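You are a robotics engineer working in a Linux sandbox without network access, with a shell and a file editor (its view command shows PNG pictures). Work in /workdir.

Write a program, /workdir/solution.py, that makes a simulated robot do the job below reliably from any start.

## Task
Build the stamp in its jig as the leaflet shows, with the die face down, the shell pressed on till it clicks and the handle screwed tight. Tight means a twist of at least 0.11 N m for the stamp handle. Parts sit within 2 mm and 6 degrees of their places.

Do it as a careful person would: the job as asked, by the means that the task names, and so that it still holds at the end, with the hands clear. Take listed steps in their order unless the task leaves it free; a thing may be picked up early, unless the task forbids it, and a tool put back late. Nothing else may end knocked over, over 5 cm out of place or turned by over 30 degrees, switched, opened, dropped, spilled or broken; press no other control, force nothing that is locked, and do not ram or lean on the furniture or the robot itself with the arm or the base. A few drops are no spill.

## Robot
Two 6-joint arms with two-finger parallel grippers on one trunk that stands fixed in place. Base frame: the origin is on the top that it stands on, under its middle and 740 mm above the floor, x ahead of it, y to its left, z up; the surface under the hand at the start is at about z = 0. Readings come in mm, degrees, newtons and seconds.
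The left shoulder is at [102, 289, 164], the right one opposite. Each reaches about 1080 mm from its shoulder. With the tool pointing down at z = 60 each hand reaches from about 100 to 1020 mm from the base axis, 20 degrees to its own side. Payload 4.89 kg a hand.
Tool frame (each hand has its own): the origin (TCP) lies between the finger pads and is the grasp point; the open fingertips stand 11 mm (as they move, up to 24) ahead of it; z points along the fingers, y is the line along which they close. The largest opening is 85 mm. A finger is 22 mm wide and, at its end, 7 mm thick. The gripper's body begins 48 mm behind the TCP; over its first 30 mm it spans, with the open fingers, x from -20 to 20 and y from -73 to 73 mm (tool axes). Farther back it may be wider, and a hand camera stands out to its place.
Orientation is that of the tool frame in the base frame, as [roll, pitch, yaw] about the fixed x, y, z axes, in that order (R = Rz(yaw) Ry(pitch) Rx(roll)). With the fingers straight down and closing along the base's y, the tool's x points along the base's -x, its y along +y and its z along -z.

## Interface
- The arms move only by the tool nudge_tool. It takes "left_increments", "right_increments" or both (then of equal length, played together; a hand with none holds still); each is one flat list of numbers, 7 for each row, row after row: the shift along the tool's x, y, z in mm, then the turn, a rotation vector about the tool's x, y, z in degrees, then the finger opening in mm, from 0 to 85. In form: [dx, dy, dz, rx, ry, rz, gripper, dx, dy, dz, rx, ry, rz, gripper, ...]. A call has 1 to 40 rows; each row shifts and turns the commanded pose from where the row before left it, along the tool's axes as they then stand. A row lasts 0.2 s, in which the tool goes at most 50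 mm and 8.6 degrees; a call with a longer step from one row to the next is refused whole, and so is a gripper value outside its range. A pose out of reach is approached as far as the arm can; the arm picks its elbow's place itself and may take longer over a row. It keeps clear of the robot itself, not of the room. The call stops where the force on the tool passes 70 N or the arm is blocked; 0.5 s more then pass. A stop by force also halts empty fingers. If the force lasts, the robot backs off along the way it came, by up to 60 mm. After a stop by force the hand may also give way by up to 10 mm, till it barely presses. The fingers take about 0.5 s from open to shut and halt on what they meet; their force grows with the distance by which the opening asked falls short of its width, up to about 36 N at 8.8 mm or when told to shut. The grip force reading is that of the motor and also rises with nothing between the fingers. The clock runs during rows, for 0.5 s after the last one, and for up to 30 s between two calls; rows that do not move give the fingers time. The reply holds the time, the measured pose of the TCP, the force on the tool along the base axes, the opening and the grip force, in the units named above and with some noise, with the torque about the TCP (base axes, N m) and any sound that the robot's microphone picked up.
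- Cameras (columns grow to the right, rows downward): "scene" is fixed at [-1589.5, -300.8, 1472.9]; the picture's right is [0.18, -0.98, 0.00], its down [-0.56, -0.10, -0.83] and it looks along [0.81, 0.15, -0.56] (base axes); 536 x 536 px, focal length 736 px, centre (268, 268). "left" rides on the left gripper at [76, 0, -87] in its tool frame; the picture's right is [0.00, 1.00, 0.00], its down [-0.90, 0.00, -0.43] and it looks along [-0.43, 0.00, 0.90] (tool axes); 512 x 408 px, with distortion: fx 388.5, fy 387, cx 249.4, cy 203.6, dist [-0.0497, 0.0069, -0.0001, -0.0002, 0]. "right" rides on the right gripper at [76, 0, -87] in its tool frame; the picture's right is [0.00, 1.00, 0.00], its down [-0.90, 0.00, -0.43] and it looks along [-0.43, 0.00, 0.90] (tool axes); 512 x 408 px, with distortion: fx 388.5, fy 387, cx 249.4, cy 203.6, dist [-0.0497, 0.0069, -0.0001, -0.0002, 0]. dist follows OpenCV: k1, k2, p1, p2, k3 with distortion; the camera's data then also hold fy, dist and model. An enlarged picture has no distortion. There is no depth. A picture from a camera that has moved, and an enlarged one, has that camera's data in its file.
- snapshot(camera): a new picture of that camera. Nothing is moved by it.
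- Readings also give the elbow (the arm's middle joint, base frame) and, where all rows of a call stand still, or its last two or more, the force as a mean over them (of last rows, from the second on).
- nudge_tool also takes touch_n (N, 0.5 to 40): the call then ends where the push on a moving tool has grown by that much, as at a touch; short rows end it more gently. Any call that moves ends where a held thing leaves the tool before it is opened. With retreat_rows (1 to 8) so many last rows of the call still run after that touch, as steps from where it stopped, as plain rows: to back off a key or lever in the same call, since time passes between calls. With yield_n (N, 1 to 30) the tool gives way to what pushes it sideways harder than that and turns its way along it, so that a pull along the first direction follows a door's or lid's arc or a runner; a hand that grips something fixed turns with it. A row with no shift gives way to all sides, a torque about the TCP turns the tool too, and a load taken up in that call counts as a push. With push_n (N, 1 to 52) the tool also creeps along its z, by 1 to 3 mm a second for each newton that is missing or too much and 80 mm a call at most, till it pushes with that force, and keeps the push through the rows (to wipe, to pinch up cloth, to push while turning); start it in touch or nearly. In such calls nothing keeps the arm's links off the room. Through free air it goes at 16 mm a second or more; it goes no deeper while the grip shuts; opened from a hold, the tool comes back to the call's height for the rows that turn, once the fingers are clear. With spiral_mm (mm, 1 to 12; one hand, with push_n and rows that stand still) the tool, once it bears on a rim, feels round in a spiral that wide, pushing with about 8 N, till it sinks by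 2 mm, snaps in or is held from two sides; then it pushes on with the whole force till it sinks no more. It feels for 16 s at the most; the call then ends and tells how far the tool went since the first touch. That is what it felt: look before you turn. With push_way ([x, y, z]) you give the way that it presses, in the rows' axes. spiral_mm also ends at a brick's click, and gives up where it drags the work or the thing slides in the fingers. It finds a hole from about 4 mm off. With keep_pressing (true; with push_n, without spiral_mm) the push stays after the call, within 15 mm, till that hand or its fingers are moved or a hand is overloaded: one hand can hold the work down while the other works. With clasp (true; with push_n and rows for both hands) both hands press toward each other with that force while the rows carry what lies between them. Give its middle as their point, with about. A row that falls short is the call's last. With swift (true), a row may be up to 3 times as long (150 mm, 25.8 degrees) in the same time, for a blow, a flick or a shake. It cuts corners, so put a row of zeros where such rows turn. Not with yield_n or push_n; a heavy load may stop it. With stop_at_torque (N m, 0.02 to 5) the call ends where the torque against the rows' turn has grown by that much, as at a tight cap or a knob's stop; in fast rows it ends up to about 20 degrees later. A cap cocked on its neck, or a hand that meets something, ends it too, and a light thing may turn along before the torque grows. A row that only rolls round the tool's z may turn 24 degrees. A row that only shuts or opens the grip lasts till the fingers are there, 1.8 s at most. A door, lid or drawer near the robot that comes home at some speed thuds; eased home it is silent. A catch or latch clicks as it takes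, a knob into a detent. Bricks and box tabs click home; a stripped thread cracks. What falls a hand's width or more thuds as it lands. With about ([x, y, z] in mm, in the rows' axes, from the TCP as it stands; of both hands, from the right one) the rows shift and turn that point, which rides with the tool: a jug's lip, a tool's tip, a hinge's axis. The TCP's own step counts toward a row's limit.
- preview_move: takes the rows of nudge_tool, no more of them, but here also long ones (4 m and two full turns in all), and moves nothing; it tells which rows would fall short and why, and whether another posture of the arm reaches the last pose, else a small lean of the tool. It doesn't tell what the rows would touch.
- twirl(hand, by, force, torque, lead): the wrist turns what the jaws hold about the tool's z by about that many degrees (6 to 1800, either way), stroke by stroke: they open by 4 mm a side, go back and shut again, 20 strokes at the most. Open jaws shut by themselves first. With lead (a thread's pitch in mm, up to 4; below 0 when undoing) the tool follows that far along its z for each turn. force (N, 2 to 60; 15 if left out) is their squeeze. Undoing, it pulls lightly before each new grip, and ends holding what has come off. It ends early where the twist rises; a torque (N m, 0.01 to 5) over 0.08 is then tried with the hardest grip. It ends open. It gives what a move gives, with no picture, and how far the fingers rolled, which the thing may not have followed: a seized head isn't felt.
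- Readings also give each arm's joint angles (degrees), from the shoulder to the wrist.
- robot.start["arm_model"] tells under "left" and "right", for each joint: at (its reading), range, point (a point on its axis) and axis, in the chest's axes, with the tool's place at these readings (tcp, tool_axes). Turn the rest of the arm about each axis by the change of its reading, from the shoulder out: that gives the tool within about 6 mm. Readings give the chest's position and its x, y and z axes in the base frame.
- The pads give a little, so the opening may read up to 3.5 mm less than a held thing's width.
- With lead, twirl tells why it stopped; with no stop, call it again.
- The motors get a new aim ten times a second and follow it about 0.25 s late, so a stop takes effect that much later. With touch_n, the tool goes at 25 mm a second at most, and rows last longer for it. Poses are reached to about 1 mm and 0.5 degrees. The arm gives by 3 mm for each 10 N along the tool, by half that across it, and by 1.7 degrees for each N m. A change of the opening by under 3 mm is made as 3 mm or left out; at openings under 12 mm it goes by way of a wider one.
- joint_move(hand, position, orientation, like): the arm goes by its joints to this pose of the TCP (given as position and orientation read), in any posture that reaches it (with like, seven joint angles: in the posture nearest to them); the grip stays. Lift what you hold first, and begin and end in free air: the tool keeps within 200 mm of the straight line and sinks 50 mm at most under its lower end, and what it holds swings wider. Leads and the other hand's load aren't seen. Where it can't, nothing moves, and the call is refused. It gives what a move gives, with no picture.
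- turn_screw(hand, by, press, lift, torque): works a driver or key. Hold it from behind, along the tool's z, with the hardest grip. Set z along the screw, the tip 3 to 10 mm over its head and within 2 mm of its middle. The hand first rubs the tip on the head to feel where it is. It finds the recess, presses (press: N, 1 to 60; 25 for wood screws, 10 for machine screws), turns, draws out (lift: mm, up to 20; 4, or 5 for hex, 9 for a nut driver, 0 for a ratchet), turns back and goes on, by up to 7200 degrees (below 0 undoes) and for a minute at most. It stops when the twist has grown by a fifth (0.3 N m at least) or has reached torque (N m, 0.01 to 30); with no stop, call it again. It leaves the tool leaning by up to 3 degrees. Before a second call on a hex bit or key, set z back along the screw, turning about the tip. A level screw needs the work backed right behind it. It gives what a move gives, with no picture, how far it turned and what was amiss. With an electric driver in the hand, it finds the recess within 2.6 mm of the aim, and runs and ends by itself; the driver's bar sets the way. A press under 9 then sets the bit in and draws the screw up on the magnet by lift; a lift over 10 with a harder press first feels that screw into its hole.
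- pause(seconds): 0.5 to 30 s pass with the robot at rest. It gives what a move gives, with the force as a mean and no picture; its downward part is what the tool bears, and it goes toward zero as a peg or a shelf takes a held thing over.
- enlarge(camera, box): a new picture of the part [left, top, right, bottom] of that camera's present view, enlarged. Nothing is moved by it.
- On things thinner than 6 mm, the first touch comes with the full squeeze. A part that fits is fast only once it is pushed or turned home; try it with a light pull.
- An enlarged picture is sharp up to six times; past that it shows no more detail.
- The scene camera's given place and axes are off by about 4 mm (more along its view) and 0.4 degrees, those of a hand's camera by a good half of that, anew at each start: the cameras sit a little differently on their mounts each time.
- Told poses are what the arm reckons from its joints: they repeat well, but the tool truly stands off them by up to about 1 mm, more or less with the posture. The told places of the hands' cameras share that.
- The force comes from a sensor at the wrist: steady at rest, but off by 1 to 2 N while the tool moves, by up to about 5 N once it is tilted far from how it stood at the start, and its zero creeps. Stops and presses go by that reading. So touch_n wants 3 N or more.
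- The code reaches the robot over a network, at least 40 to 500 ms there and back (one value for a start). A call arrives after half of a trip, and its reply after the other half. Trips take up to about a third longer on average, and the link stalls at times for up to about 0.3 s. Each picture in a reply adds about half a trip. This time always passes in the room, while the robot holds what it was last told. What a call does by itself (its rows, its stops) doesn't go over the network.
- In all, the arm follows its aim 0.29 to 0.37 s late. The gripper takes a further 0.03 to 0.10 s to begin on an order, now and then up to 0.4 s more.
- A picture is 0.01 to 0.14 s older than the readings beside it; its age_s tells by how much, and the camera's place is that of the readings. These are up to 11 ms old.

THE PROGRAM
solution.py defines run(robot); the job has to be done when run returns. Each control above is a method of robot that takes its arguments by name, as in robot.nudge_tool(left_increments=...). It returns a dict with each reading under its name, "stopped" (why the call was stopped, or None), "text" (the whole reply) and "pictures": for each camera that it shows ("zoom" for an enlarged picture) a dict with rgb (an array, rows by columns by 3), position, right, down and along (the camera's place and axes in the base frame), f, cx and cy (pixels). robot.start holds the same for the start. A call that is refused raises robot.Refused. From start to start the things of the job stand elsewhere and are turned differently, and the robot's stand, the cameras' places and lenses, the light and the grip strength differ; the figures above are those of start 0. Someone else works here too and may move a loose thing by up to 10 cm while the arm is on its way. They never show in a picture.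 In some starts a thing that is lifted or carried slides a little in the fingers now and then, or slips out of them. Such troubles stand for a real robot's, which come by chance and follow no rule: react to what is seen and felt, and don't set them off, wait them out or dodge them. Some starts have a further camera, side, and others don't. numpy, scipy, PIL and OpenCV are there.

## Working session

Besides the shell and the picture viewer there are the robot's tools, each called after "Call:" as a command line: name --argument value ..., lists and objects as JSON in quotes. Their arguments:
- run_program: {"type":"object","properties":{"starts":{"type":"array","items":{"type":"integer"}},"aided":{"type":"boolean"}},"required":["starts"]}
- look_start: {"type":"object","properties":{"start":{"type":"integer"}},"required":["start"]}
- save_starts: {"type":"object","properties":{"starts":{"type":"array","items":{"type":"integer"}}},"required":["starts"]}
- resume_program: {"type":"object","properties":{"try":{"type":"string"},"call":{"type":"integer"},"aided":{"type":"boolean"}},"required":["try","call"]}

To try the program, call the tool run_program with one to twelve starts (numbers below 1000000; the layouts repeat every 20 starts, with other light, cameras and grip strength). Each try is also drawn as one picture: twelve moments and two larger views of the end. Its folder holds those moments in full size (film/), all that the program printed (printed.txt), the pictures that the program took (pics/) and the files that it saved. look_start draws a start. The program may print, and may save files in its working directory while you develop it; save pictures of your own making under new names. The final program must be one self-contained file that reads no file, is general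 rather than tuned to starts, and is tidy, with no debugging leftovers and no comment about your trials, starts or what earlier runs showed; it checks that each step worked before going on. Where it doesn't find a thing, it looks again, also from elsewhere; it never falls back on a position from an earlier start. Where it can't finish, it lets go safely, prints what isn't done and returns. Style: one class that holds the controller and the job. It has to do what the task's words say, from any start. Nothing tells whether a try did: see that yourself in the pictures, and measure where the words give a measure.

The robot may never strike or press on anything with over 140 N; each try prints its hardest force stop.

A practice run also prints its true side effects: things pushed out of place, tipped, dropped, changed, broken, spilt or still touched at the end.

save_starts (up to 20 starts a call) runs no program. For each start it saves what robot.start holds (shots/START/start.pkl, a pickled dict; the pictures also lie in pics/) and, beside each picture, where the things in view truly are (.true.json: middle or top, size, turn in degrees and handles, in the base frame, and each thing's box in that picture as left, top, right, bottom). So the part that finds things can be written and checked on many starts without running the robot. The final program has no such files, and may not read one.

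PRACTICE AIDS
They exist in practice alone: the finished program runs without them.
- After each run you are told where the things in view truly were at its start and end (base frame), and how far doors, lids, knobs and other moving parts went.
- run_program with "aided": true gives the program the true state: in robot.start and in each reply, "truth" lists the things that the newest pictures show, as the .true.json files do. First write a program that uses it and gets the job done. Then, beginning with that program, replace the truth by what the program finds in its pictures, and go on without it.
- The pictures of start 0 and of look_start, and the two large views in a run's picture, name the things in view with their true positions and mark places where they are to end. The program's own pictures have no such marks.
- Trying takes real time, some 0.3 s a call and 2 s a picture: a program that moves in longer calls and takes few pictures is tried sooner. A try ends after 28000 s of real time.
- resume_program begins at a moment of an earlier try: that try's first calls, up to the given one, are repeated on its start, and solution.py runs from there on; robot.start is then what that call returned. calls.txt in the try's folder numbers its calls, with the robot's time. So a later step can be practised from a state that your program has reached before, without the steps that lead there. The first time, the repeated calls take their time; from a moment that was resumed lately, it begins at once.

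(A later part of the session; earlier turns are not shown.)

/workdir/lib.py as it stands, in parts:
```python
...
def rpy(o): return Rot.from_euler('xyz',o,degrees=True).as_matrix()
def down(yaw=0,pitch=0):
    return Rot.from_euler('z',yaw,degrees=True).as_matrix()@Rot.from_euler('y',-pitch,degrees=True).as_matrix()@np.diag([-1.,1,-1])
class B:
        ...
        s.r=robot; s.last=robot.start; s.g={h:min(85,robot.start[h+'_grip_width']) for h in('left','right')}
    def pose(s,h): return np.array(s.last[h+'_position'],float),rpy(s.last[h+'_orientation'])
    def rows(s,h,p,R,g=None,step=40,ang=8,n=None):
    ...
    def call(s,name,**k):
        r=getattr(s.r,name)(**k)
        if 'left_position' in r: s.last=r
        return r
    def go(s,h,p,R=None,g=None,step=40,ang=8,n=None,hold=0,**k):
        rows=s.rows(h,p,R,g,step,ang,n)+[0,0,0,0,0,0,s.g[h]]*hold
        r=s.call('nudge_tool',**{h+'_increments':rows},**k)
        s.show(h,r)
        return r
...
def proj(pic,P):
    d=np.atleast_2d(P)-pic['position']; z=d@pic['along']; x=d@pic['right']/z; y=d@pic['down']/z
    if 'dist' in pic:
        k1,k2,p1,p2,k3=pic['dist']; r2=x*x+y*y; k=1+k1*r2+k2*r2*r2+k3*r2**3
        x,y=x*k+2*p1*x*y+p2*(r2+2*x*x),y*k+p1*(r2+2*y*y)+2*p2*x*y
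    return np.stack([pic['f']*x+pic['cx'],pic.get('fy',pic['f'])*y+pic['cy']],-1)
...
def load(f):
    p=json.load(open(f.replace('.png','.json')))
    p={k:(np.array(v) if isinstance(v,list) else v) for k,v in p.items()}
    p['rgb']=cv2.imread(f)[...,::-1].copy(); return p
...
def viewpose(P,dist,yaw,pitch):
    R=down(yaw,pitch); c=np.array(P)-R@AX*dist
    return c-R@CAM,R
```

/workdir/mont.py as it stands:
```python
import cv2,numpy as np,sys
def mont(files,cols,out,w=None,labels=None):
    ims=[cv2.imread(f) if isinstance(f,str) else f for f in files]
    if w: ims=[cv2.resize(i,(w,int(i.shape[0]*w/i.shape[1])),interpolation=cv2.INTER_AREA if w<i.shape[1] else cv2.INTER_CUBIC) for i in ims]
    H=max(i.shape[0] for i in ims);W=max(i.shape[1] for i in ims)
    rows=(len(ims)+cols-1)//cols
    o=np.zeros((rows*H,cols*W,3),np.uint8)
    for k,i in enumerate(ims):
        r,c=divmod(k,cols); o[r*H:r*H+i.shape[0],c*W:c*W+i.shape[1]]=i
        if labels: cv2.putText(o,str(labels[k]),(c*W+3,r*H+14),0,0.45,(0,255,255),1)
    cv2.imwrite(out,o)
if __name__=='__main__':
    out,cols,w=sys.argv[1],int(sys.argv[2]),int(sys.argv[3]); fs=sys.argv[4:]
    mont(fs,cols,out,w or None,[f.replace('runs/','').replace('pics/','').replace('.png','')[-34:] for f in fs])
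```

Call:
resume_program --try "runs/009_start0" --call 112 --aided true

```text
start 0: the program ran to its end; ended at 379 s after 8 calls; force stops 0; side effects: none; picture: runs/010_start0/film.png
truly, at the start (base frame, mm): stamp frame middle [397.0, 38.0, 8.0], turned -32.0 degrees; stamp die middle [400.0, 161.0, 5.0], turned -108.0 degrees; ink felt middle [212.0, 164.0, 5.0], turned -149.0 degrees; stamp shell middle [213.0, -141.0, 14.0], turned -159.0 degrees; stamp handle middle [164.0, 83.0, 14.0], turned 84.0 degrees; leaflet middle [571.0, 75.0, 133.0], turned -87.0 degrees; pack of photo paper middle [612.0, 607.0, 39.0], turned -93.0 degrees; pack of photo paper middle [610.0, 610.0, 13.0], turned -86.0 degrees
truly, at the end (base frame, mm): stamp frame middle [290.0, 50.0, 20.0], turned -91.0 degrees; ink felt middle [224.0, 147.0, 5.0], turned -166.0 degrees; stamp shell middle [290.0, 50.0, 33.0], turned 89.0 degrees; stamp handle middle [290.0, 50.0, 66.0], turned -79.0 degrees; leaflet middle [571.0, 75.0, 133.0], turned -87.0 degrees; pack of photo paper middle [612.0, 607.0, 39.0], turned -93.0 degrees; pack of photo paper middle [610.0, 610.0, 13.0], turned -86.0 degrees
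ngers rolled', 318.0), ('strokes', 5), ('pictures', {})]
0.16
right t 298.7 [289.6, 49.3, 98.5] [-179.2, -0.5, -128.3] F [1.4, -0.3, 0.0] T [0.02, 0.19, -0.02] w 42.8 0.1 STOP ['fingers rolled: 1.0', 'strokes: 2', 'stopped: the twist at the wrist rose to the torque asked for']
[('stopped', 'the twist at the wrist rose to the torque asked for'), ('time', 298.7), ('fingers rolled', 1.0), ('strokes', 2), ('pictures', {})]
0.16
right t 308.5 [289.4, 49.1, 98.9] [-179.3, -0.5, -131.2] F [1.2, -0.4, -0.1] T [0.03, 0.16, -0.01] w 29.1 35.9 STOP ['fingers rolled: 1.0', 'strokes: 2', 'stopped: it has come off its thread and is still held']
[('stopped', 'it has come off its thread and is still held'), ('time', 308.5), ('fingers rolled', 1.0), ('strokes', 2), ('pictures', {})]
0.22
right t 320.0 [289.5, 49.0, 99.0] [-179.4, -0.7, -138.5] F [1.8, 0.3, -0.4] T [-0.05, 0.24, -0.02] w 43.1 0.0 STOP ['fingers rolled: 1.0', 'strokes: 2', 'stopped: the twist at the wrist rose to the torque asked for']
[('stopped', 'the twist at the wrist rose to the torque asked for'), ('time', 320.0), ('fingers rolled', 1.0), ('strokes', 2), ('pictures', {})]
0.3
right t 330.1 [289.4, 49.2, 99.6] [-179.6, -0.7, -142.6] F [1.9, 0.4, 0.3] T [-0.02, 0.16, -0.02] w 29.7 35.5 STOP ['fingers rolled: 1.0', 'strokes: 2', 'stopped: it has come off its thread and is still held']
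[('stopped', 'it has come off its thread and is still held'), ('time', 330.1), ('fingers rolled', 1.0), ('strokes', 2), ('pictures', {})]
0.45
right t 341.7 [289.6, 49.2, 99.6] [-179.9, -0.7, -158.2] F [1.1, 0.3, -0.8] T [-0.05, 0.14, 0.0] w 44.5 0.1 STOP ['heard: pop', 'fingers rolled: 14.0', 'strokes: 2', 'stopped: the twist at the wrist rose to the torque asked for']
[('stopped', 'the twist at the wrist rose to the torque asked for'), ('time', 341.7), ('heard', 'pop'), ('fingers rolled', 14.0), ('strokes', 2), ('pictures', {})]
0.7
right t 378.4 [291.5, 49.5, 99.4] [179.7, -0.5, -141.0] F [1.3, -0.6, -0.4] T [0.06, 0.15, 0.0] w 44.0 0.0 STOP ['fingers rolled: 146.0', 'strokes: 5', 'stopped: it turns too hard, or the strokes slip, at about 0.65 N m']
[('stopped', 'it turns too hard, or the strokes slip, at about 0.65 N m'), ('time', 378.4), ('fingers rolled', 146.0), ('strokes', 5), ('pictures', {})]
   cam in tool [ 75.8  -0.8 -87.2] [('stamp frame', [290.0, 50.0, 20.0], -91.0, 0), ('ink felt', [224.0, 147.0, 5.0], -166.0, 0), ('stamp shell', [290.0, 50.0, 33.0], 89.0, 0), ('stamp handle', [290.0, 50.0, 66.0], -79.0, 0)]
```

```bash
cd /workdir; D=$(ls -d runs/* | tail -1); echo $D; head -9 $D/printed.txt | cut -c1-520
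```

```text
runs/010_start0
0.16
right t 287.2 [289.5, 49.4, 98.2] [-179.1, -0.5, -121.1] F [1.3, 0.1, -0.1] T [-0.01, 0.15, -0.02] w 43.7 0.0 STOP ['fingers rolled: 318.0', 'strokes: 5', 'stopped: the twist at the wrist rose to the torque asked for']
[('stopped', 'the twist at the wrist rose to the torque asked for'), ('time', 287.2), ('fingers rolled', 318.0), ('strokes', 5), ('pictures', {})]
0.16
right t 298.7 [289.6, 49.3, 98.5] [-179.2, -0.5, -128.3] F [1.4, -0.3, 0.0] T [0.02, 0.19, -0.02] w 42.8 0.1 STOP ['fingers rolled: 1.0', 'strokes: 2', 'stopped: the twist at the wrist rose to the torque asked for']
[('stopped', 'the twist at the wrist rose to the torque asked for'), ('time', 298.7), ('fingers rolled', 1.0), ('strokes', 2), ('pictures', {})]
0.16
right t 308.5 [289.4, 49.1, 98.9] [-179.3, -0.5, -131.2] F [1.2, -0.4, -0.1] T [0.03, 0.16, -0.01] w 29.1 35.9 STOP ['fingers rolled: 1.0', 'strokes: 2', 'stopped: it has come off its thread and is still held']
[('stopped', 'it has come off its thread and is still held'), ('time', 308.5), ('fingers rolled', 1.0), ('strokes', 2), ('pictures', {})]
```

```bash
cd /workdir; cat > solution.py <<'E'
import sys; sys.path.insert(0,'/workdir')
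from lib import *
def run(robot):
    b=B(robot)
    def both(pl,pr):
        n=10
        b.call('nudge_tool',left_increments=b.rows('left',pl,down(0),n=n),right_increments=b.rows('right',pr,down(0),n=n))
    both(b.pose('left')[0]*[1,1,0]+[0,0,400],b.pose('right')[0]*[1,1,0]+[0,0,400])
    b.go('left',[420,520,420],down(0),step=45)
    T={}
    for y in (-200,0,200):
        p,R=viewpose([270,y,0],470,0,-25)
        b.go('right',p,R,hold=2,step=45)
        r=robot.snapshot(camera='right')
        for t in r['truth']: T[t['name']]=t
    b.go('right',[330,0,300],down(0),step=45)
    def test(h):
        s=1 if h=='right' else -1
        for n,t in T.items():
            if not('stamp' in n or 'felt' in n): continue
            P=np.array(t['centre'][:2]+[0.]); d=P[:2]-[60,-420*s]
            j1=np.degrees(np.arctan2(d[1],d[0])-s*np.arcsin(min(1,127/np.linalg.norm(d))))
            out=[]
            for k in range(4):
                yaw=(t['yaw']+90*k-j1+180)%360-180+j1
                save=b.last; rows=[]
                for p,R in (([330,0,150],down(yaw/2)),(P+[0,0,110],down(yaw)),(P+[0,0,25],down(yaw))):
                    rows+=b.rows(h,p,R,n=1); b.last=dict(b.last); b.last[h+'_position']=p; b.last[h+'_orientation']=Rot.from_matrix(R).as_euler('xyz',degrees=True)
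                b.last=save
                x=robot.preview_move(**{h+'_increments':rows})['text']
                out.append(f"{yaw:.0f}:"+('ok' if x.startswith('every') else x.replace('\n',' ')[:170]))
            print(h,n,t['centre'][:2],f'j1={j1:.0f}',out)
    test('right')
    b.go('right',[420,-520,420],down(0),step=45); b.go('left',[330,0,300],down(0),step=45)
    test('left')
    p,R=viewpose([200,-100,0],470,0,-25)
    b.go('left',p,R,hold=2,step=45); robot.snapshot(camera='left')
E
```

```text
(no output)
```

Call:
run_program --starts '[3,19,1,17]' --aided true

```text
start 3: the program ran to its end; ended at 29 s after 53 calls; force stops 0; side effects: none; picture: runs/011_start3/film.png
truly, at the start (base frame, mm): stamp frame middle [211.0, -190.0, 8.0], turned 18.0 degrees; stamp die middle [274.0, 231.0, 5.0], turned 75.0 degrees; ink felt middle [354.0, -150.0, 5.0], turned -32.0 degrees; stamp shell middle [45.0, -110.0, 14.0], turned -151.0 degrees; stamp handle middle [72.0, -261.0, 14.0], turned -84.0 degrees; leaflet middle [544.0, -32.0, 133.0], turned -88.0 degrees; box of label rolls middle [600.0, -600.0, 31.0], turned -97.0 degrees
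truly, at the end (base frame, mm): stamp frame middle [211.0, -190.0, 8.0], turned 18.0 degrees; stamp die middle [274.0, 231.0, 5.0], turned 75.0 degrees; ink felt middle [354.0, -150.0, 5.0], turned -32.0 degrees; stamp shell middle [45.0, -110.0, 14.0], turned -151.0 degrees; stamp handle middle [72.0, -261.0, 14.0], turned -84.0 degrees; leaflet middle [544.0, -32.0, 133.0], turned -88.0 degrees; box of label rolls middle [600.0, -600.0, 31.0], turned -97.0 degrees
: the arm would meet the robot's body; short by 55.0 mm and 7.0 degrees; no clear posture reaches the last pose from here; it ", "186:right hand would fall short: row 2, 3 (row 2: the arm would meet the robot's body; short by 38.0 mm and 9.0 degrees; no clear posture reaches the last pose from here; it "]
right t 20.5 [422.4, -519.4, 422.7] [179.9, 0.1, 180.0] F [0.1, -0.2, 0.2] T [0.01, 0.02, 0.02] w 85.2 0.0  
left t 24.8 [330.5, -0.2, 300.9] [-180.0, 0.0, 180.0] F [-0.1, 0.7, -0.1] T [-0.1, 0.01, 0.01] w 85.2 0.0  
left stamp frame [211.0, -190.0] j1=-64 ['18:left hand would fall short: row 2, 3 (row 2: the arm would meet the other arm; short by 24.0 mm and 1.0 degrees; another posture of the arm reaches the last pose)', '108:left hand would fall short: row 2 (row 2: the arm would meet the other arm; short by 8.0 mm and 2.0 degrees; another posture of the arm reaches the last pose)', '-162:left hand would fall short: row 2, 3 (row 2: the arm would meet the other arm; short by 4.0 mm and 1.0 degrees; another posture of the arm reaches the last pose)', '-72:left hand would fall short: row 2 (row 2: the arm would meet the other arm; short by 11.0 mm and 2.0 degrees; another posture of the arm reaches the last pose)']
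left stamp die [274.0, 231.0] j1=-15 ['75:ok', '-195:left hand would fall short: row 2, 3 (row 2: joint 6 at its end (1 is at the shoulder); short by 10.0 mm and 4.0 degrees; another posture of the arm reaches the last pose', '-105:ok', '-15:ok']
left ink felt [354.0, -150.0] j1=-51 ['-32:ok', '58:ok', '-212:ok', '-122:ok']
left stamp shell [45.0, -110.0] j1=-78 ['-151:ok', '-61:ok', '29:ok', '-241:ok']
left stamp handle [72.0, -261.0] j1=-78 ['-84:left hand would fall short: row 2, 3 (row 2: the arm would meet the other arm; short by 136.0 mm and 15.0 degrees; no clear posture reaches the last pose from here; it do', '6:left hand would fall short: row 2, 3 (row 2: the arm would meet the other arm; short by 153.0 mm and 1.0 degrees; no clear posture reaches the last pose from here; it doe', '96:left hand would fall short: row 2, 3 (row 2: the arm would meet the other arm; short by 185.0 mm and 24.0 degrees; no clear posture reaches the last pose from here)', '-174:left hand would fall short: row 2, 3 (row 2: the arm would meet the other arm; short by 137.0 mm and 33.0 degrees; no clear posture reaches the last pose from here; it do']
left t 29.2 [227.8, -99.7, 359.4] [-179.8, -25.0, 179.9] F [-0.2, 1.3, -0.3] T [-0.13, 0.0, 0.07] w 85.2 0.1

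start 19: the program ran to its end; ended at 27 s after 53 calls; force stops 0; side effects: none; picture: runs/011_start19/film.png
truly, at the start (base frame, mm): stamp frame middle [199.0, -54.0, 8.0], turned 31.0 degrees; stamp die middle [294.0, 357.0, 5.0], turned -14.0 degrees; ink felt middle [473.0, 7.0, 5.0], turned 136.0 degrees; stamp shell middle [418.0, 151.0, 14.0], turned 13.0 degrees; stamp handle middle [334.0, -204.0, 14.0], turned 36.0 degrees; leaflet middle [648.0, -105.0, 133.0], turned -84.0 degrees; pack of photo paper middle [662.0, 557.0, 39.0], turned -93.0 degrees; pack of photo paper middle [660.0, 560.0, 13.0], turned -86.0 degrees
truly, at the end (base frame, mm): stamp frame middle [199.0, -54.0, 8.0], turned 31.0 degrees; stamp die middle [294.0, 357.0, 5.0], turned -14.0 degrees; ink felt middle [473.0, 7.0, 5.0], turned 136.0 degrees; stamp shell middle [418.0, 151.0, 14.0], turned 13.0 degrees; stamp handle middle [334.0, -204.0, 14.0], turned 36.0 degrees
['-14:right hand would fall short: row 2, 3 (row 2: the arm would meet the other arm; short by 96.0 mm and 2.0 degrees; no clear posture reaches the last pose from here; it doe', '76:right hand would fall short: row 2, 3 (row 2: the arm would meet the other arm; short by 55.0 mm and 6.0 degrees; another posture of the arm reaches the last pose)', '166:ok', '-104:right hand would fall short: row 2, 3 (row 2: the arm would meet the other arm; short by 56.0 mm and 8.0 degrees; another posture of the arm reaches the last pose)']
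right ink felt [473.0, 7.0] j1=34 ['136:ok', '-134:ok', '-44:ok', '46:ok']
right stamp shell [418.0, 151.0] j1=47 ['13:ok', '103:ok', '193:ok', '-77:ok']
right stamp handle [334.0, -204.0] j1=17 ['36:ok', '126:ok', '-144:ok', '-54:ok']
right t 19.2 [418.4, -519.5, 422.0] [179.8, 0.1, -179.9] F [0.4, -0.7, 0.0] T [0.09, 0.07, -0.03] w 85.2 0.1  
left t 22.7 [331.2, -0.3, 300.9] [179.8, 0.0, -179.7] F [0.3, 0.2, -0.3] T [-0.03, 0.05, 0.0] w 85.2 0.0  
left stamp frame [199.0, -54.0] j1=-59 ['31:ok', '121:left hand would fall short: row 2, 3 (row 2: joint 6 at its end (1 is at the shoulder); short by 7.0 mm and 3.0 degrees; another posture of the arm reaches the last pose)', '-149:ok', '-59:ok']
left stamp die [294.0, 357.0] j1=17 ["-14:left hand would fall short: row 3 (row 3: the arm would meet the robot's body; short by 12.0 mm and 0.0 degrees; no clear posture reaches the last pose from here; it does", "76:left hand would fall short: row 3 (row 3: the arm would meet the robot's body; short by 12.0 mm and 0.0 degrees; no clear posture reaches the last pose from here; it does", "166:left hand would fall short: row 3 (row 3: the arm would meet the robot's body; short by 12.0 mm and 0.0 degrees; no clear posture reaches the last pose from here; it does", "-104:left hand would fall short: row 3 (row 3: the arm would meet the robot's body; short by 12.0 mm and 0.0 degrees; no clear posture reaches the last pose from here; it does"]
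left ink felt [473.0, 7.0] j1=-32 ['136:ok', '-134:ok', '-44:ok', '46:ok']
left stamp shell [418.0, 151.0] j1=-20 ['13:ok', '103:ok', '-167:ok', '-77:ok']
left stamp handle [334.0, -204.0] j1=-56 ['36:ok', '-234:left hand would fall short: row 2, 3 (row 2: joint 6 at its end (1 is at the shoulder); short by 4.0 mm and 4.0 degrees; no clear posture reaches the last pose from here;', '-144:ok', '-54:ok']
left t 26.6 [228.6, -99.4, 359.8] [-179.8, -25.2, 179.8] F [0.6, 0.0, -0.4] T [-0.04, 0.09, -0.01] w 85.2 0.0

start 1: the program ran to its end; ended at 28 s after 53 calls; force stops 0; side effects: none; picture: runs/011_start1/film.png
truly, at the start (base frame, mm): stamp frame middle [431.0, 134.0, 8.0], turned -94.0 degrees; stamp die middle [114.0, 65.0, 5.0], turned -149.0 degrees; ink felt middle [346.0, 136.0, 5.0], turned -87.0 degrees; stamp shell middle [273.0, -138.0, 14.0], turned -166.0 degrees; stamp handle middle [463.0, 25.0, 14.0], turned -35.0 degrees; pack of photo paper middle [662.0, 557.0, 39.0], turned -93.0 degrees; pack of photo paper middle [660.0, 560.0, 13.0], turned -86.0 degrees; leaflet middle [630.0, 107.0, 133.0], turned -88.0 degrees
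truly, at the end (base frame, mm): stamp frame middle [431.0, 134.0, 8.0], turned -94.0 degrees; stamp die middle [114.0, 65.0, 5.0], turned -149.0 degrees; ink felt middle [346.0, 136.0, 5.0], turned -87.0 degrees; stamp shell middle [273.0, -138.0, 14.0], turned -166.0 degrees; stamp handle middle [463.0, 25.0, 14.0], turned -35.0 degrees
left t 4.7 [420.0, 519.9, 420.4] [-179.9, 0.2, -180.0] F [0.3, 0.6, -0.3] T [-0.08, 0.04, 0.02] w 85.2 0.0  
right t 7.0 [298.9, -200.2, 359.5] [179.8, -25.0, -179.9] F [0.9, 0.3, -0.2] T [0.01, 0.12, 0.04] w 85.2 0.2  
right t 9.4 [298.7, -0.7, 357.9] [-179.9, -24.9, 180.0] F [0.2, -0.3, 0.2] T [0.08, 0.01, 0.01] w 85.2 0.1  
right t 11.8 [297.9, 200.5, 359.3] [-179.8, -24.9, 180.0] F [0.5, -0.3, -0.7] T [0.08, 0.1, 0.01] w 85.2 0.0  
right t 13.7 [329.6, -0.2, 299.6] [179.8, -0.5, 179.8] F [0.2, 0.7, 0.2] T [-0.12, 0.02, 0.01] w 85.2 0.1  
right stamp frame [431.0, 134.0] j1=45 ['-94:ok', '-4:ok', '86:ok', '176:ok']
right stamp die [114.0, 65.0] j1=69 ['211:ok', '-59:ok', '31:ok', '121:ok']
right ink felt [346.0, 136.0] j1=51 ['-87:ok', '3:ok', '93:ok', '183:ok']
right stamp shell [273.0, -138.0] j1=32 ['194:ok', '-76:ok', '14:ok', '104:ok']
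right stamp handle [463.0, 25.0] j1=36 ['-35:ok', '55:ok', '145:ok', '-125:ok']
right t 19.6 [420.2, -520.0, 421.5] [179.8, 0.0, 179.9] F [0.3, 0.3, -0.1] T [-0.06, 0.04, 0.01] w 85.2 0.1  
left t 23.2 [329.2, -0.4, 300.3] [179.9, 0.0, -180.0] F [0.1, 0.9, -0.1] T [-0.13, -0.01, 0.01] w 85.2 0.1  
left stamp frame [431.0, 134.0] j1=-22 ['-94:ok', '-4:ok', '86:ok', '-184:ok']
left stamp die [114.0, 65.0] j1=-61 ['-149:ok', '-59:ok', '31:ok', '-239:left hand would fall short: row 2, 3 (row 2: joint 6 at its end (1 is at the shoulder); short by 8.0 mm and 5.0 degrees; another posture of the arm reaches the last pose)']
left ink felt [346.0, 136.0] j1=-26 ['-87:ok', '3:ok', '93:ok', '-177:ok']
left stamp shell [273.0, -138.0] j1=-57 ['-166:ok', '-76:ok', '14:ok', '104:ok']
left stamp handle [463.0, 25.0] j1=-31 ['-35:ok', '55:ok', '145:ok', '-125:ok']
left t 27.5 [228.4, -99.7, 359.9] [-179.9, -24.8, 179.9] F [0.0, 0.6, -1.5] T [-0.08, 0.07, 0.05] w 85.2 0.0

start 17: the program ran to its end; ended at 28 s after 53 calls; force stops 0; side effects: none; picture: runs/011_start17/film.png
truly, at the start (base frame, mm): leaflet middle [615.0, -51.0, 133.0], turned -106.0 degrees; box of label rolls middle [700.0, -550.0, 31.0], turned -97.0 degrees
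truly, at the end (base frame, mm): stamp frame middle [251.0, 136.0, 8.0], turned 151.0 degrees; stamp die middle [197.0, 51.0, 5.0], turned 140.0 degrees; ink felt middle [248.0, -99.0, 5.0], turned 104.0 degrees; stamp shell middle [293.0, -207.0, 14.0], turned 84.0 degrees; stamp handle middle [374.0, -163.0, 14.0], turned -76.0 degrees
left t 5.8 [419.5, 519.4, 419.7] [-179.8, 0.1, -180.0] F [0.7, -0.4, -0.8] T [0.08, 0.09, 0.0] w 85.2 0.1  
right t 9.0 [298.0, -200.2, 358.6] [-179.9, -25.0, -179.9] F [-0.1, 0.6, -1.0] T [-0.1, 0.05, -0.03] w 85.2 0.1  
right t 11.3 [298.5, 0.0, 359.7] [-179.9, -25.0, 180.0] F [-0.7, 0.6, -0.8] T [-0.11, -0.07, -0.02] w 85.2 0.1  
right t 13.5 [298.7, 200.1, 360.1] [-179.9, -24.9, -180.0] F [-0.4, 0.7, -0.8] T [-0.13, -0.03, -0.01] w 85.2 0.1  
right t 15.4 [329.3, 0.4, 298.9] [179.5, 0.0, 180.0] F [-0.6, 0.1, -0.6] T [-0.03, -0.07, -0.01] w 85.2 0.0  
right stamp frame [251.0, 136.0] j1=59 ['151:ok', '-119:right hand would fall short: row 2, 3 (row 2: joint 6 at its end (1 is at the shoulder); short by 3.0 mm and 1.0 degrees; another posture of the arm reaches the last pose', '-29:ok', '61:ok']
right stamp die [197.0, 51.0] j1=59 ['140:ok', '230:ok', '-40:ok', '50:ok']
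right ink felt [248.0, -99.0] j1=40 ['104:ok', '194:ok', '-76:ok', '14:ok']
right stamp shell [293.0, -207.0] j1=19 ['84:ok', '174:ok', '-96:ok', '-6:ok']
right stamp handle [374.0, -163.0] j1=21 ['-76:ok', '14:ok', '104:ok', '194:ok']
right t 20.6 [419.1, -520.4, 421.4] [179.9, -0.1, -179.9] F [-0.8, -0.2, -0.4] T [0.02, -0.1, -0.03] w 85.2 0.0  
left t 24.1 [329.7, -0.4, 300.7] [179.9, 0.0, 180.0] F [0.5, 0.4, -0.1] T [-0.06, 0.08, 0.0] w 85.2 0.1  
left stamp frame [251.0, 136.0] j1=-34 ['-209:ok', '-119:ok', '-29:ok', '61:ok']
left stamp die [197.0, 51.0] j1=-51 ['-220:ok', '-130:ok', '-40:ok', '50:ok']
left ink felt [248.0, -99.0] j1=-57 ['104:ok', '-166:ok', '-76:ok', '14:ok']
left stamp shell [293.0, -207.0] j1=-59 ['84:ok', '-186:ok', '-96:ok', '-6:ok']
left stamp handle [374.0, -163.0] j1=-51 ['-76:ok', '14:ok', '104:ok', '-166:ok']
left t 27.8 [228.7, -99.7, 359.1] [180.0, -25.1, 179.9] F [0.3, 0.1, 0.3] T [-0.03, 0.01, 0.01] w 85.2 0.0
```

```bash
cd /workdir; for D in $(ls -d runs/* | tail -4); do echo $D; grep j1= $D/printed.txt | sed -e 's/the arm would meet/M/g' -e 's/ mm and [0-9.]* degrees//g' -e "s/'//g" | cut -c1-330; done | head -34;  python3 mont.py pics/a.png 4 450 $(for D in $(ls -d runs/* | tail -4); do ls $D/pics/*.png | grep -v 000_; done)
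```

```text
runs/011_start1
right stamp frame [431.0, 134.0] j1=45 [-94:ok, -4:ok, 86:ok, 176:ok]
right stamp die [114.0, 65.0] j1=69 [211:ok, -59:ok, 31:ok, 121:ok]
right ink felt [346.0, 136.0] j1=51 [-87:ok, 3:ok, 93:ok, 183:ok]
right stamp shell [273.0, -138.0] j1=32 [194:ok, -76:ok, 14:ok, 104:ok]
right stamp handle [463.0, 25.0] j1=36 [-35:ok, 55:ok, 145:ok, -125:ok]
left stamp frame [431.0, 134.0] j1=-22 [-94:ok, -4:ok, 86:ok, -184:ok]
left stamp die [114.0, 65.0] j1=-61 [-149:ok, -59:ok, 31:ok, -239:left hand would fall short: row 2, 3 (row 2: joint 6 at its end (1 is at the shoulder); short by 8.0; another posture of the arm reaches the last pose)]
left ink felt [346.0, 136.0] j1=-26 [-87:ok, 3:ok, 93:ok, -177:ok]
left stamp shell [273.0, -138.0] j1=-57 [-166:ok, -76:ok, 14:ok, 104:ok]
left stamp handle [463.0, 25.0] j1=-31 [-35:ok, 55:ok, 145:ok, -125:ok]
runs/011_start17
right stamp frame [251.0, 136.0] j1=59 [151:ok, -119:right hand would fall short: row 2, 3 (row 2: joint 6 at its end (1 is at the shoulder); short by 3.0; another posture of the arm reaches the last pose, -29:ok, 61:ok]
right stamp die [197.0, 51.0] j1=59 [140:ok, 230:ok, -40:ok, 50:ok]
right ink felt [248.0, -99.0] j1=40 [104:ok, 194:ok, -76:ok, 14:ok]
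right stamp shell [293.0, -207.0] j1=19 [84:ok, 174:ok, -96:ok, -6:ok]
right stamp handle [374.0, -163.0] j1=21 [-76:ok, 14:ok, 104:ok, 194:ok]
left stamp frame [251.0, 136.0] j1=-34 [-209:ok, -119:ok, -29:ok, 61:ok]
left stamp die [197.0, 51.0] j1=-51 [-220:ok, -130:ok, -40:ok, 50:ok]
left ink felt [248.0, -99.0] j1=-57 [104:ok, -166:ok, -76:ok, 14:ok]
left stamp shell [293.0, -207.0] j1=-59 [84:ok, -186:ok, -96:ok, -6:ok]
left stamp handle [374.0, -163.0] j1=-51 [-76:ok, 14:ok, 104:ok, -166:ok]
runs/011_start19
right stamp frame [199.0, -54.0] j1=50 [31:ok, 121:ok, 211:ok, -59:ok]
right stamp die [294.0, 357.0] j1=64 [-14:right hand would fall short: row 2, 3 (row 2: M the other arm; short by 96.0; no clear posture reaches the last pose from here; it doe, 76:right hand would fall short: row 2, 3 (row 2: M the other arm; short by 55.0; another posture of the arm reaches the last pose), 166:ok, -104:right h
right ink felt [473.0, 7.0] j1=34 [136:ok, -134:ok, -44:ok, 46:ok]
right stamp shell [418.0, 151.0] j1=47 [13:ok, 103:ok, 193:ok, -77:ok]
right stamp handle [334.0, -204.0] j1=17 [36:ok, 126:ok, -144:ok, -54:ok]
left stamp frame [199.0, -54.0] j1=-59 [31:ok, 121:left hand would fall short: row 2, 3 (row 2: joint 6 at its end (1 is at the shoulder); short by 7.0; another posture of the arm reaches the last pose), -149:ok, -59:ok]
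left stamp die [294.0, 357.0] j1=17 ["-14:left hand would fall short: row 3 (row 3: M the robots body; short by 12.0; no clear posture reaches the last pose from here; it does", "76:left hand would fall short: row 3 (row 3: M the robots body; short by 12.0; no clear posture reaches the last pose from here; it does", "166:left ha
left ink felt [473.0, 7.0] j1=-32 [136:ok, -134:ok, -44:ok, 46:ok]
left stamp shell [418.0, 151.0] j1=-20 [13:ok, 103:ok, -167:ok, -77:ok]
left stamp handle [334.0, -204.0] j1=-56 [36:ok, -234:left hand would fall short: row 2, 3 (row 2: joint 6 at its end (1 is at the shoulder); short by 4.0; no clear posture reaches the last pose from here;, -144:ok, -54:ok]
runs/011_start3
```

View /workdir/pics/a.png

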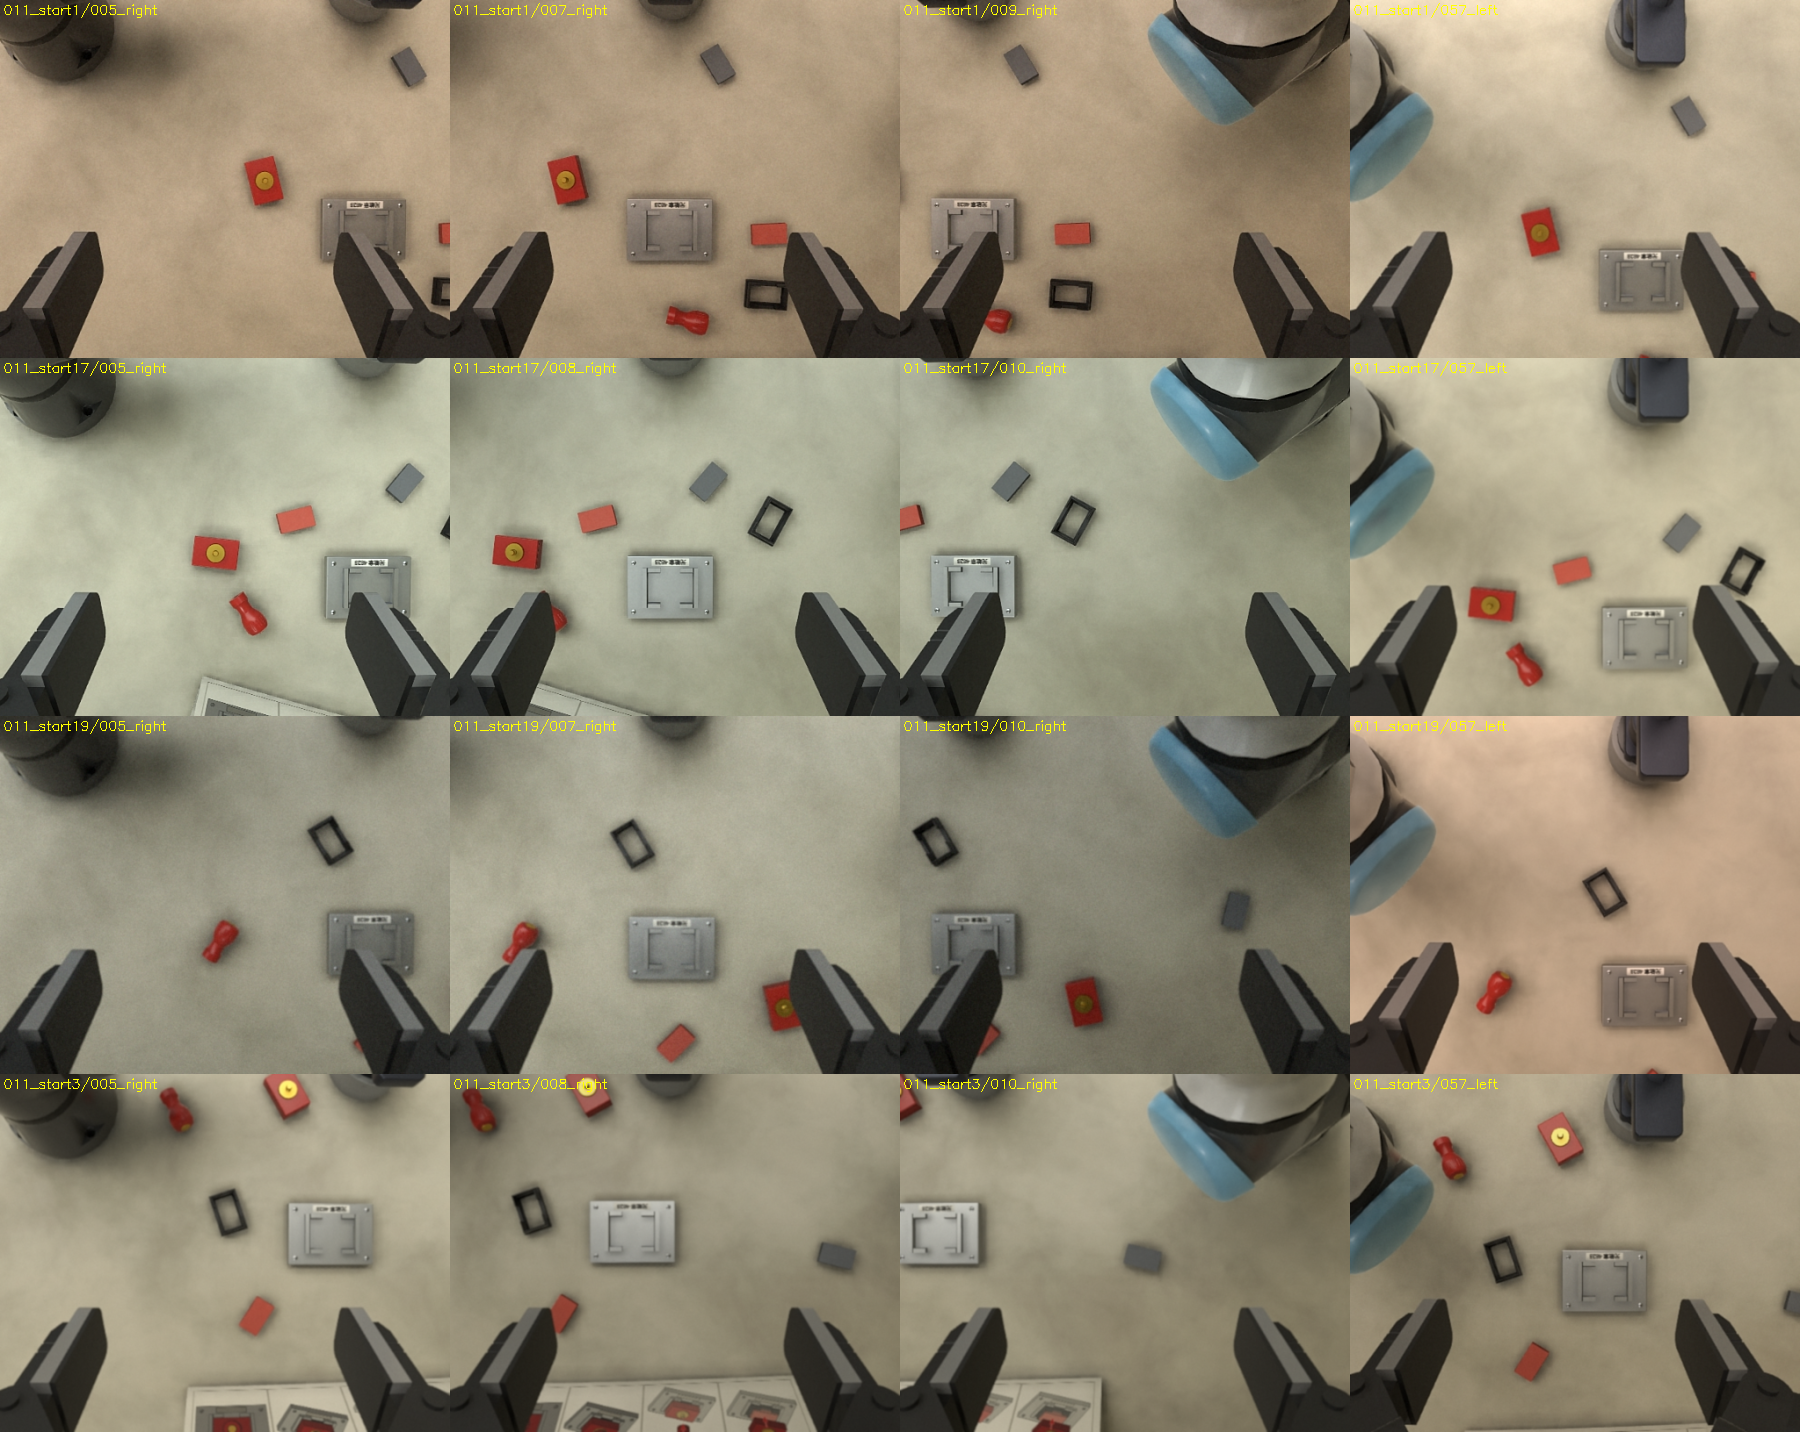

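```bash
cd /workdir; cat > room.py <<'E'
from lib import *
from mont import mont
ims=[]
for s,cam in ((1,'scene'),(10,'scene'),(0,'scene'),(19,'scene')):
    p=load(f'shots/{s}/pics/000_{cam}.png'); im=cv2.resize(p['rgb'][...,::-1],None,fx=1.5,fy=1.5)
    for y,c in ((700,(0,0,255)),(800,(0,255,0)),(900,(255,0,0))):
        for z in (-740,0):
            P=np.array([[x,y,z] for x in (-100,700)],float); uv=(proj(p,P)*1.5).astype(int); cv2.line(im,tuple(uv[0]),tuple(uv[1]),c,1)
    for y,c in ((-700,(0,0,255)),(-900,(255,0,0))):
        P=np.array([[x,y,0] for x in (-100,700)],float); uv=(proj(p,P)*1.5).astype(int); cv2.line(im,tuple(uv[0]),tuple(uv[1]),c,1)
    ims.append(im[150:700])
mont(ims,2,'pics/a.png')
E
python3 room.py
```

```text
(no output)
```

View /workdir/pics/a.png

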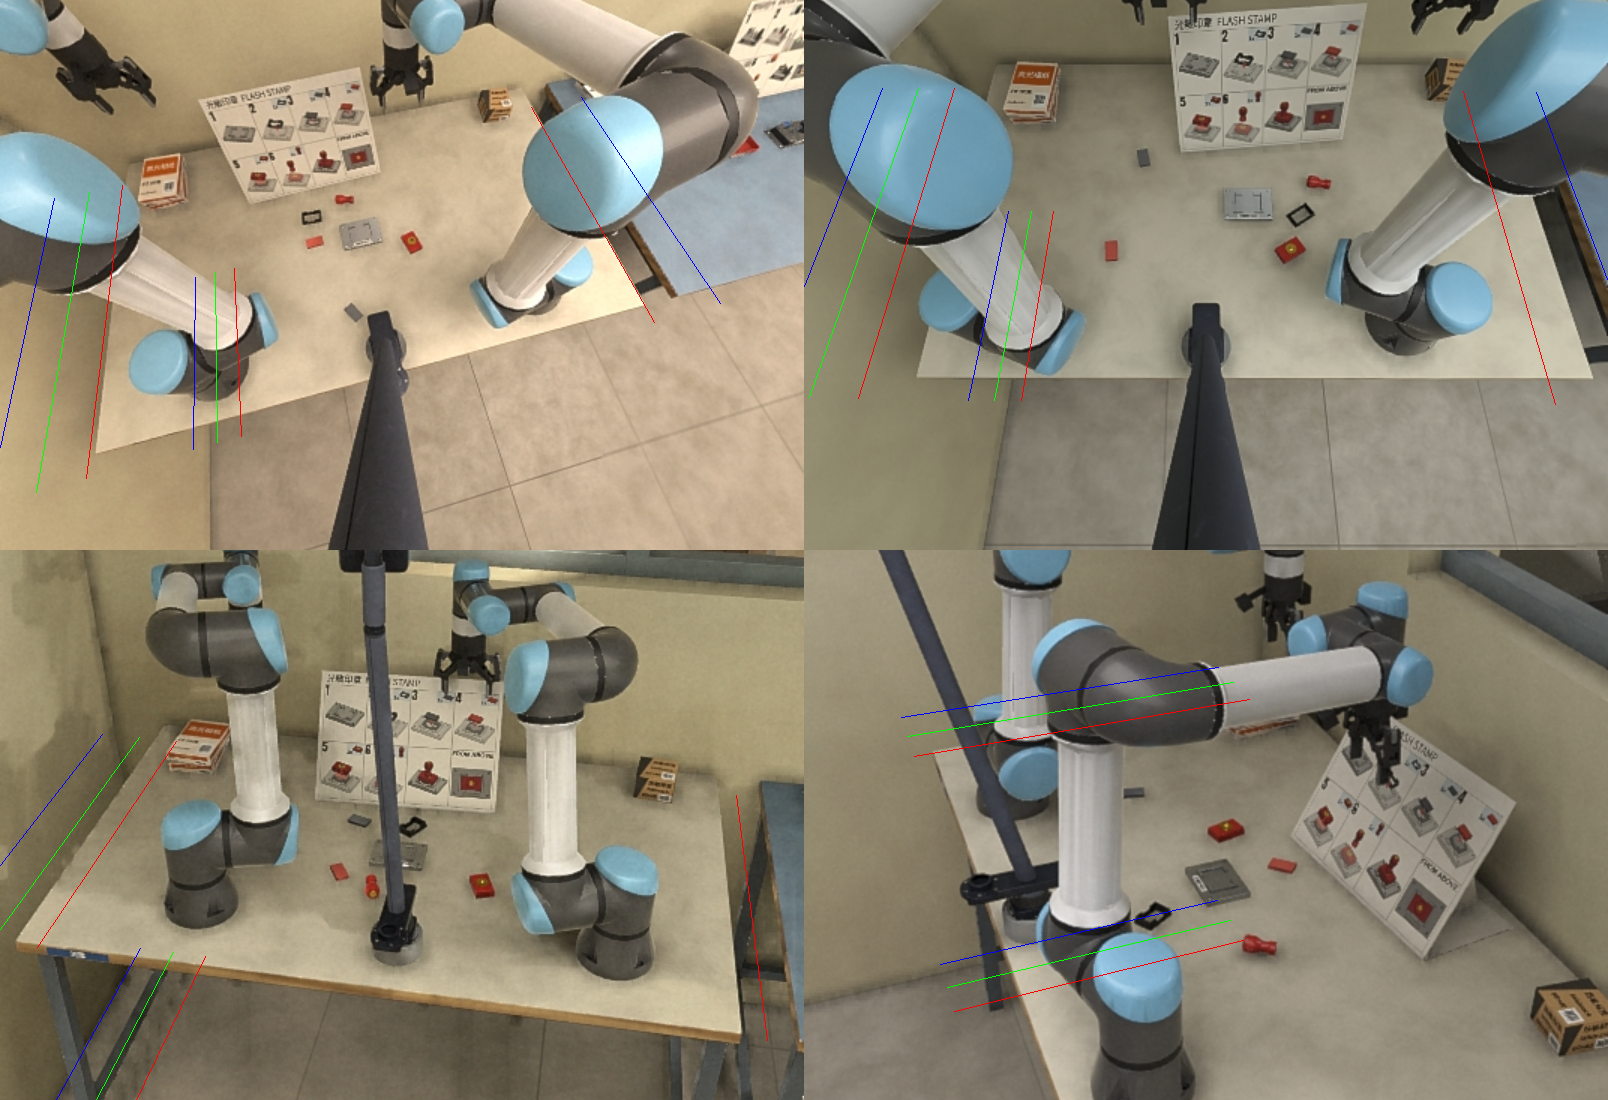

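```bash
cd /workdir; cat > solution.py <<'E'
import sys; sys.path.insert(0,'/workdir')
from lib import *
def run(robot):
    b=B(robot); b.show=lambda h,r: (r['stopped'] or 'reach' in r['text']) and print('!!',r['stopped'],r['text'][-300:])
    n=10
    b.call('nudge_tool',left_increments=b.rows('left',b.pose('left')[0]*[1,1,0]+[0,0,400],down(0),n=n),right_increments=b.rows('right',b.pose('right')[0]*[1,1,0]+[0,0,400],down(0),n=n))
    def park(j):
        a=np.radians(j); return [60+220*np.cos(a)+127*np.sin(a),420+220*np.sin(a)-127*np.cos(a),670]
    b.go('left',[400,420,600],down(0),step=45)
    b.go('right',[330,0,200],down(45),step=45)
    h='right'; out=open('log.txt','w')
    def row(y):
        line=''
        for x in range(40,480,50):
            P=np.array([x,y,0.]); d=P[:2]-[60,-420]
            j1=np.degrees(np.arctan2(d[1],d[0])-np.arcsin(min(1,127/np.linalg.norm(d))))
            c=''
            for k in (-135,-45,45,135):
                yaw=j1+k; save=b.last; rows=[]
                for p,R in ((P+[0,0,110],down(yaw)),(P+[0,0,22],down(yaw))):
                    rows+=b.rows(h,p,R,n=1); b.last=dict(b.last); b.last[h+'_position']=p; b.last[h+'_orientation']=Rot.from_matrix(R).as_euler('xyz',degrees=True)
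                b.last=save
                t=robot.preview_move(**{h+'_increments':rows})['text']
                c+='#' if t.startswith('every') else 'o' if 'other arm' in t else 'b' if 'body' in t else '.'
            line+=c+' '
        print('%5d'%y,line,file=out)
    last=0
    for j in (-30,10,50,90):
        for a in np.linspace(last,j,3)[1:]: b.go('left',park(a),down(a),step=45)
        last=j
        print('park',j,b.last['left_joint angles'],b.last['left_elbow'],file=out)
        for y in (400,350,300,250,200,150): row(y)
    for y in (100,50,0,-50,-100,-150,-200,-250,-300,-350): row(y)
    robot.snapshot(camera='scene'); out.close()
E
```

```text
(no output)
```

Call:
run_program --starts '[0]'

```text
start 0: the program ran to its end; ended at 184 s after 1236 calls; force stops 0; side effects: none; picture: runs/012_start0/film.png
truly, at the start (base frame, mm): stamp frame middle [397.0, 38.0, 8.0], turned -32.0 degrees; stamp die middle [400.0, 161.0, 5.0], turned -108.0 degrees; ink felt middle [212.0, 164.0, 5.0], turned -149.0 degrees; stamp shell middle [213.0, -141.0, 14.0], turned -159.0 degrees; stamp handle middle [164.0, 83.0, 14.0], turned 84.0 degrees; leaflet middle [571.0, 75.0, 133.0], turned -87.0 degrees; pack of photo paper middle [612.0, 607.0, 39.0], turned -93.0 degrees; pack of photo paper middle [610.0, 610.0, 13.0], turned -86.0 degrees
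truly, at the end (base frame, mm): stamp frame middle [397.0, 38.0, 8.0], turned -32.0 degrees; stamp die middle [400.0, 161.0, 5.0], turned -108.0 degrees; ink felt middle [212.0, 164.0, 5.0], turned -149.0 degrees; stamp shell middle [213.0, -141.0, 14.0], turned -159.0 degrees; stamp handle middle [164.0, 83.0, 14.0], turned 84.0 degrees; leaflet middle [571.0, 75.0, 133.0], turned -87.0 degrees
```

```bash
cd /workdir; D=$(ls -d runs/* | tail -1); ls $D; cat $D/log.txt
```

```text
calls.txt
film
film.png
log.txt
pics
printed.txt
solution.py
park -30 [27.9, -12.4, 0.0, 44.2, 31.8, 89.8, -2.5] [-24.1, 457.0, 578.9]
  400 oooo oooo oooo oooo #### #### #### #### #### 
  350 oooo oooo oooo ob#b #### #### #### #### #### 
  300 oooo oooo oooo #### #### #### #### #### #### 
  250 oooo oooo o### #### #### #### #### #### #### 
  200 oooo oooo #### #### #### #### #### #### #### 
  150 oobo o### #### #### #### #### #### #### #### 
park 10 [-12.3, -12.2, 0.0, 44.0, 31.5, 89.8, -2.5] [-27.2, 393.9, 578.9]
  400 oooo oooo oooo oooo #### #### #### #### #### 
  350 oooo oooo oooo oooo #o## #### #### #### #### 
  300 oooo oooo oooo oooo ooo# #### #### #### #### 
  250 oooo oooo oooo oooo #o## #### #### #### #### 
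  200 oooo oooo oooo oooo #### #### #### #### #### 
  150 bbbo oooo oo#o o### #### #### #### #### #### 
park 50 [-52.0, -12.3, 0.0, 44.1, 31.7, 89.8, -2.1] [9.9, 345.0, 579.0]
  400 oooo oooo oooo oooo oooo oooo #### #### #### 
  350 oooo oooo oooo oooo oooo oooo #o## #### #### 
  300 oooo oooo oooo oooo oooo oooo #### #### #### 
  250 oooo oooo oooo oooo oooo o### #### #### #### 
  200 ###o o#oo oooo oooo oo#o #### #### #### #### 
  150 bbbb #### #### o### #### #### #### #### #### 
park 90 [-91.6, -12.2, 0.0, 44.0, 31.9, 90.1, -1.4] [69.0, 330.2, 579.0]
  400 oooo oooo oooo oooo oooo oooo ooo# #### #### 
  350 oooo oooo oooo oooo oooo oooo o### #### #### 
  300 oooo oooo oooo oooo oooo oo#o #### #### #### 
  250 #### #### #### o### o### #### #### #### #### 
  200 #### #### #### #### #### #### #### #### #### 
  150 #### #### #### #### #### #### #### #### #### 
  100 bbbb #### #### #### #### #### #### #### #### 
   50 bbbb bbb# #### #### #### #### #### #### #### 
    0 bbbb b#b# #### #### #### #### #### #### #### 
  -50 bbbb #### #### #### #### #### #### #### #### 
 -100 bb#b #### #### #### #### #### #### #### #### 
 -150 #### #### #### #### #### #### #### #### #### 
 -200 bbbb bbbb bbbb #### #### #### #### #### #### 
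 -250 bbbb bbbb bbbb bbbb bbbb #### #### #### #### 
 -300 bbbb bbbb .bbb .bbb .bbb .### .### .### .### 
 -350 bbbb bbbb bbbb .bbb .bbb .bbb .### .### .### 
```

```bash
cd /workdir; cat > solution.py <<'E'
import sys; sys.path.insert(0,'/workdir')
from lib import *
def run(robot):
    out=open('log.txt','w'); h='right'; rng=np.random.default_rng(0)
    st=[np.array(robot.start[h+'_position']),rpy(robot.start[h+'_orientation'])]
    def path(pts,tag,**k):
        rows=[]
        for p,R in pts:
            rows+=list(st[1].T@(p-st[0]))+list(Rot.from_matrix(st[1].T@R).as_rotvec(degrees=True))+[85]; st[:]=p,R
        r=robot.nudge_tool(right_increments=[float(v) for v in rows],**k)
        print(tag,(r[h+'_position']-st[0]).round(2),Rot.from_matrix(rpy(r[h+'_orientation'])@st[1].T).as_rotvec(degrees=True).round(2),file=out)
    def line(p,R,n):
        rv=Rot.from_matrix(R@st[1].T).as_rotvec()
        return [(st[0]+(p-st[0])*i/n,Rot.from_rotvec(rv*i/n).as_matrix()@st[1]) for i in range(1,n+1)]
    path(line(np.array([350,0,300.]),down(0),8),'go')
    for mode in ('plain','diag3','diag6','diag1.5'):
        for i in range(6):
            p=np.array([330,0,150])+rng.uniform(-40,40,3); R=down(rng.uniform(-20,20))
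            if mode=='plain': path(line(p,R,6)+[(p,R)]*2,mode)
            else:
                s=float(mode[4:]); q=p+s; Q=Rot.from_rotvec([s/2]*3,degrees=True).as_matrix()@R
                path(line(q,Q,6)+[(q,Q),(p,R),(p,R),(p,R)],mode)
    for i in range(3):
        path(line(st[0]+[0,0,-12],st[1],6),'down',touch_n=5)
    out.close()
E
```

```text
(no output)
```

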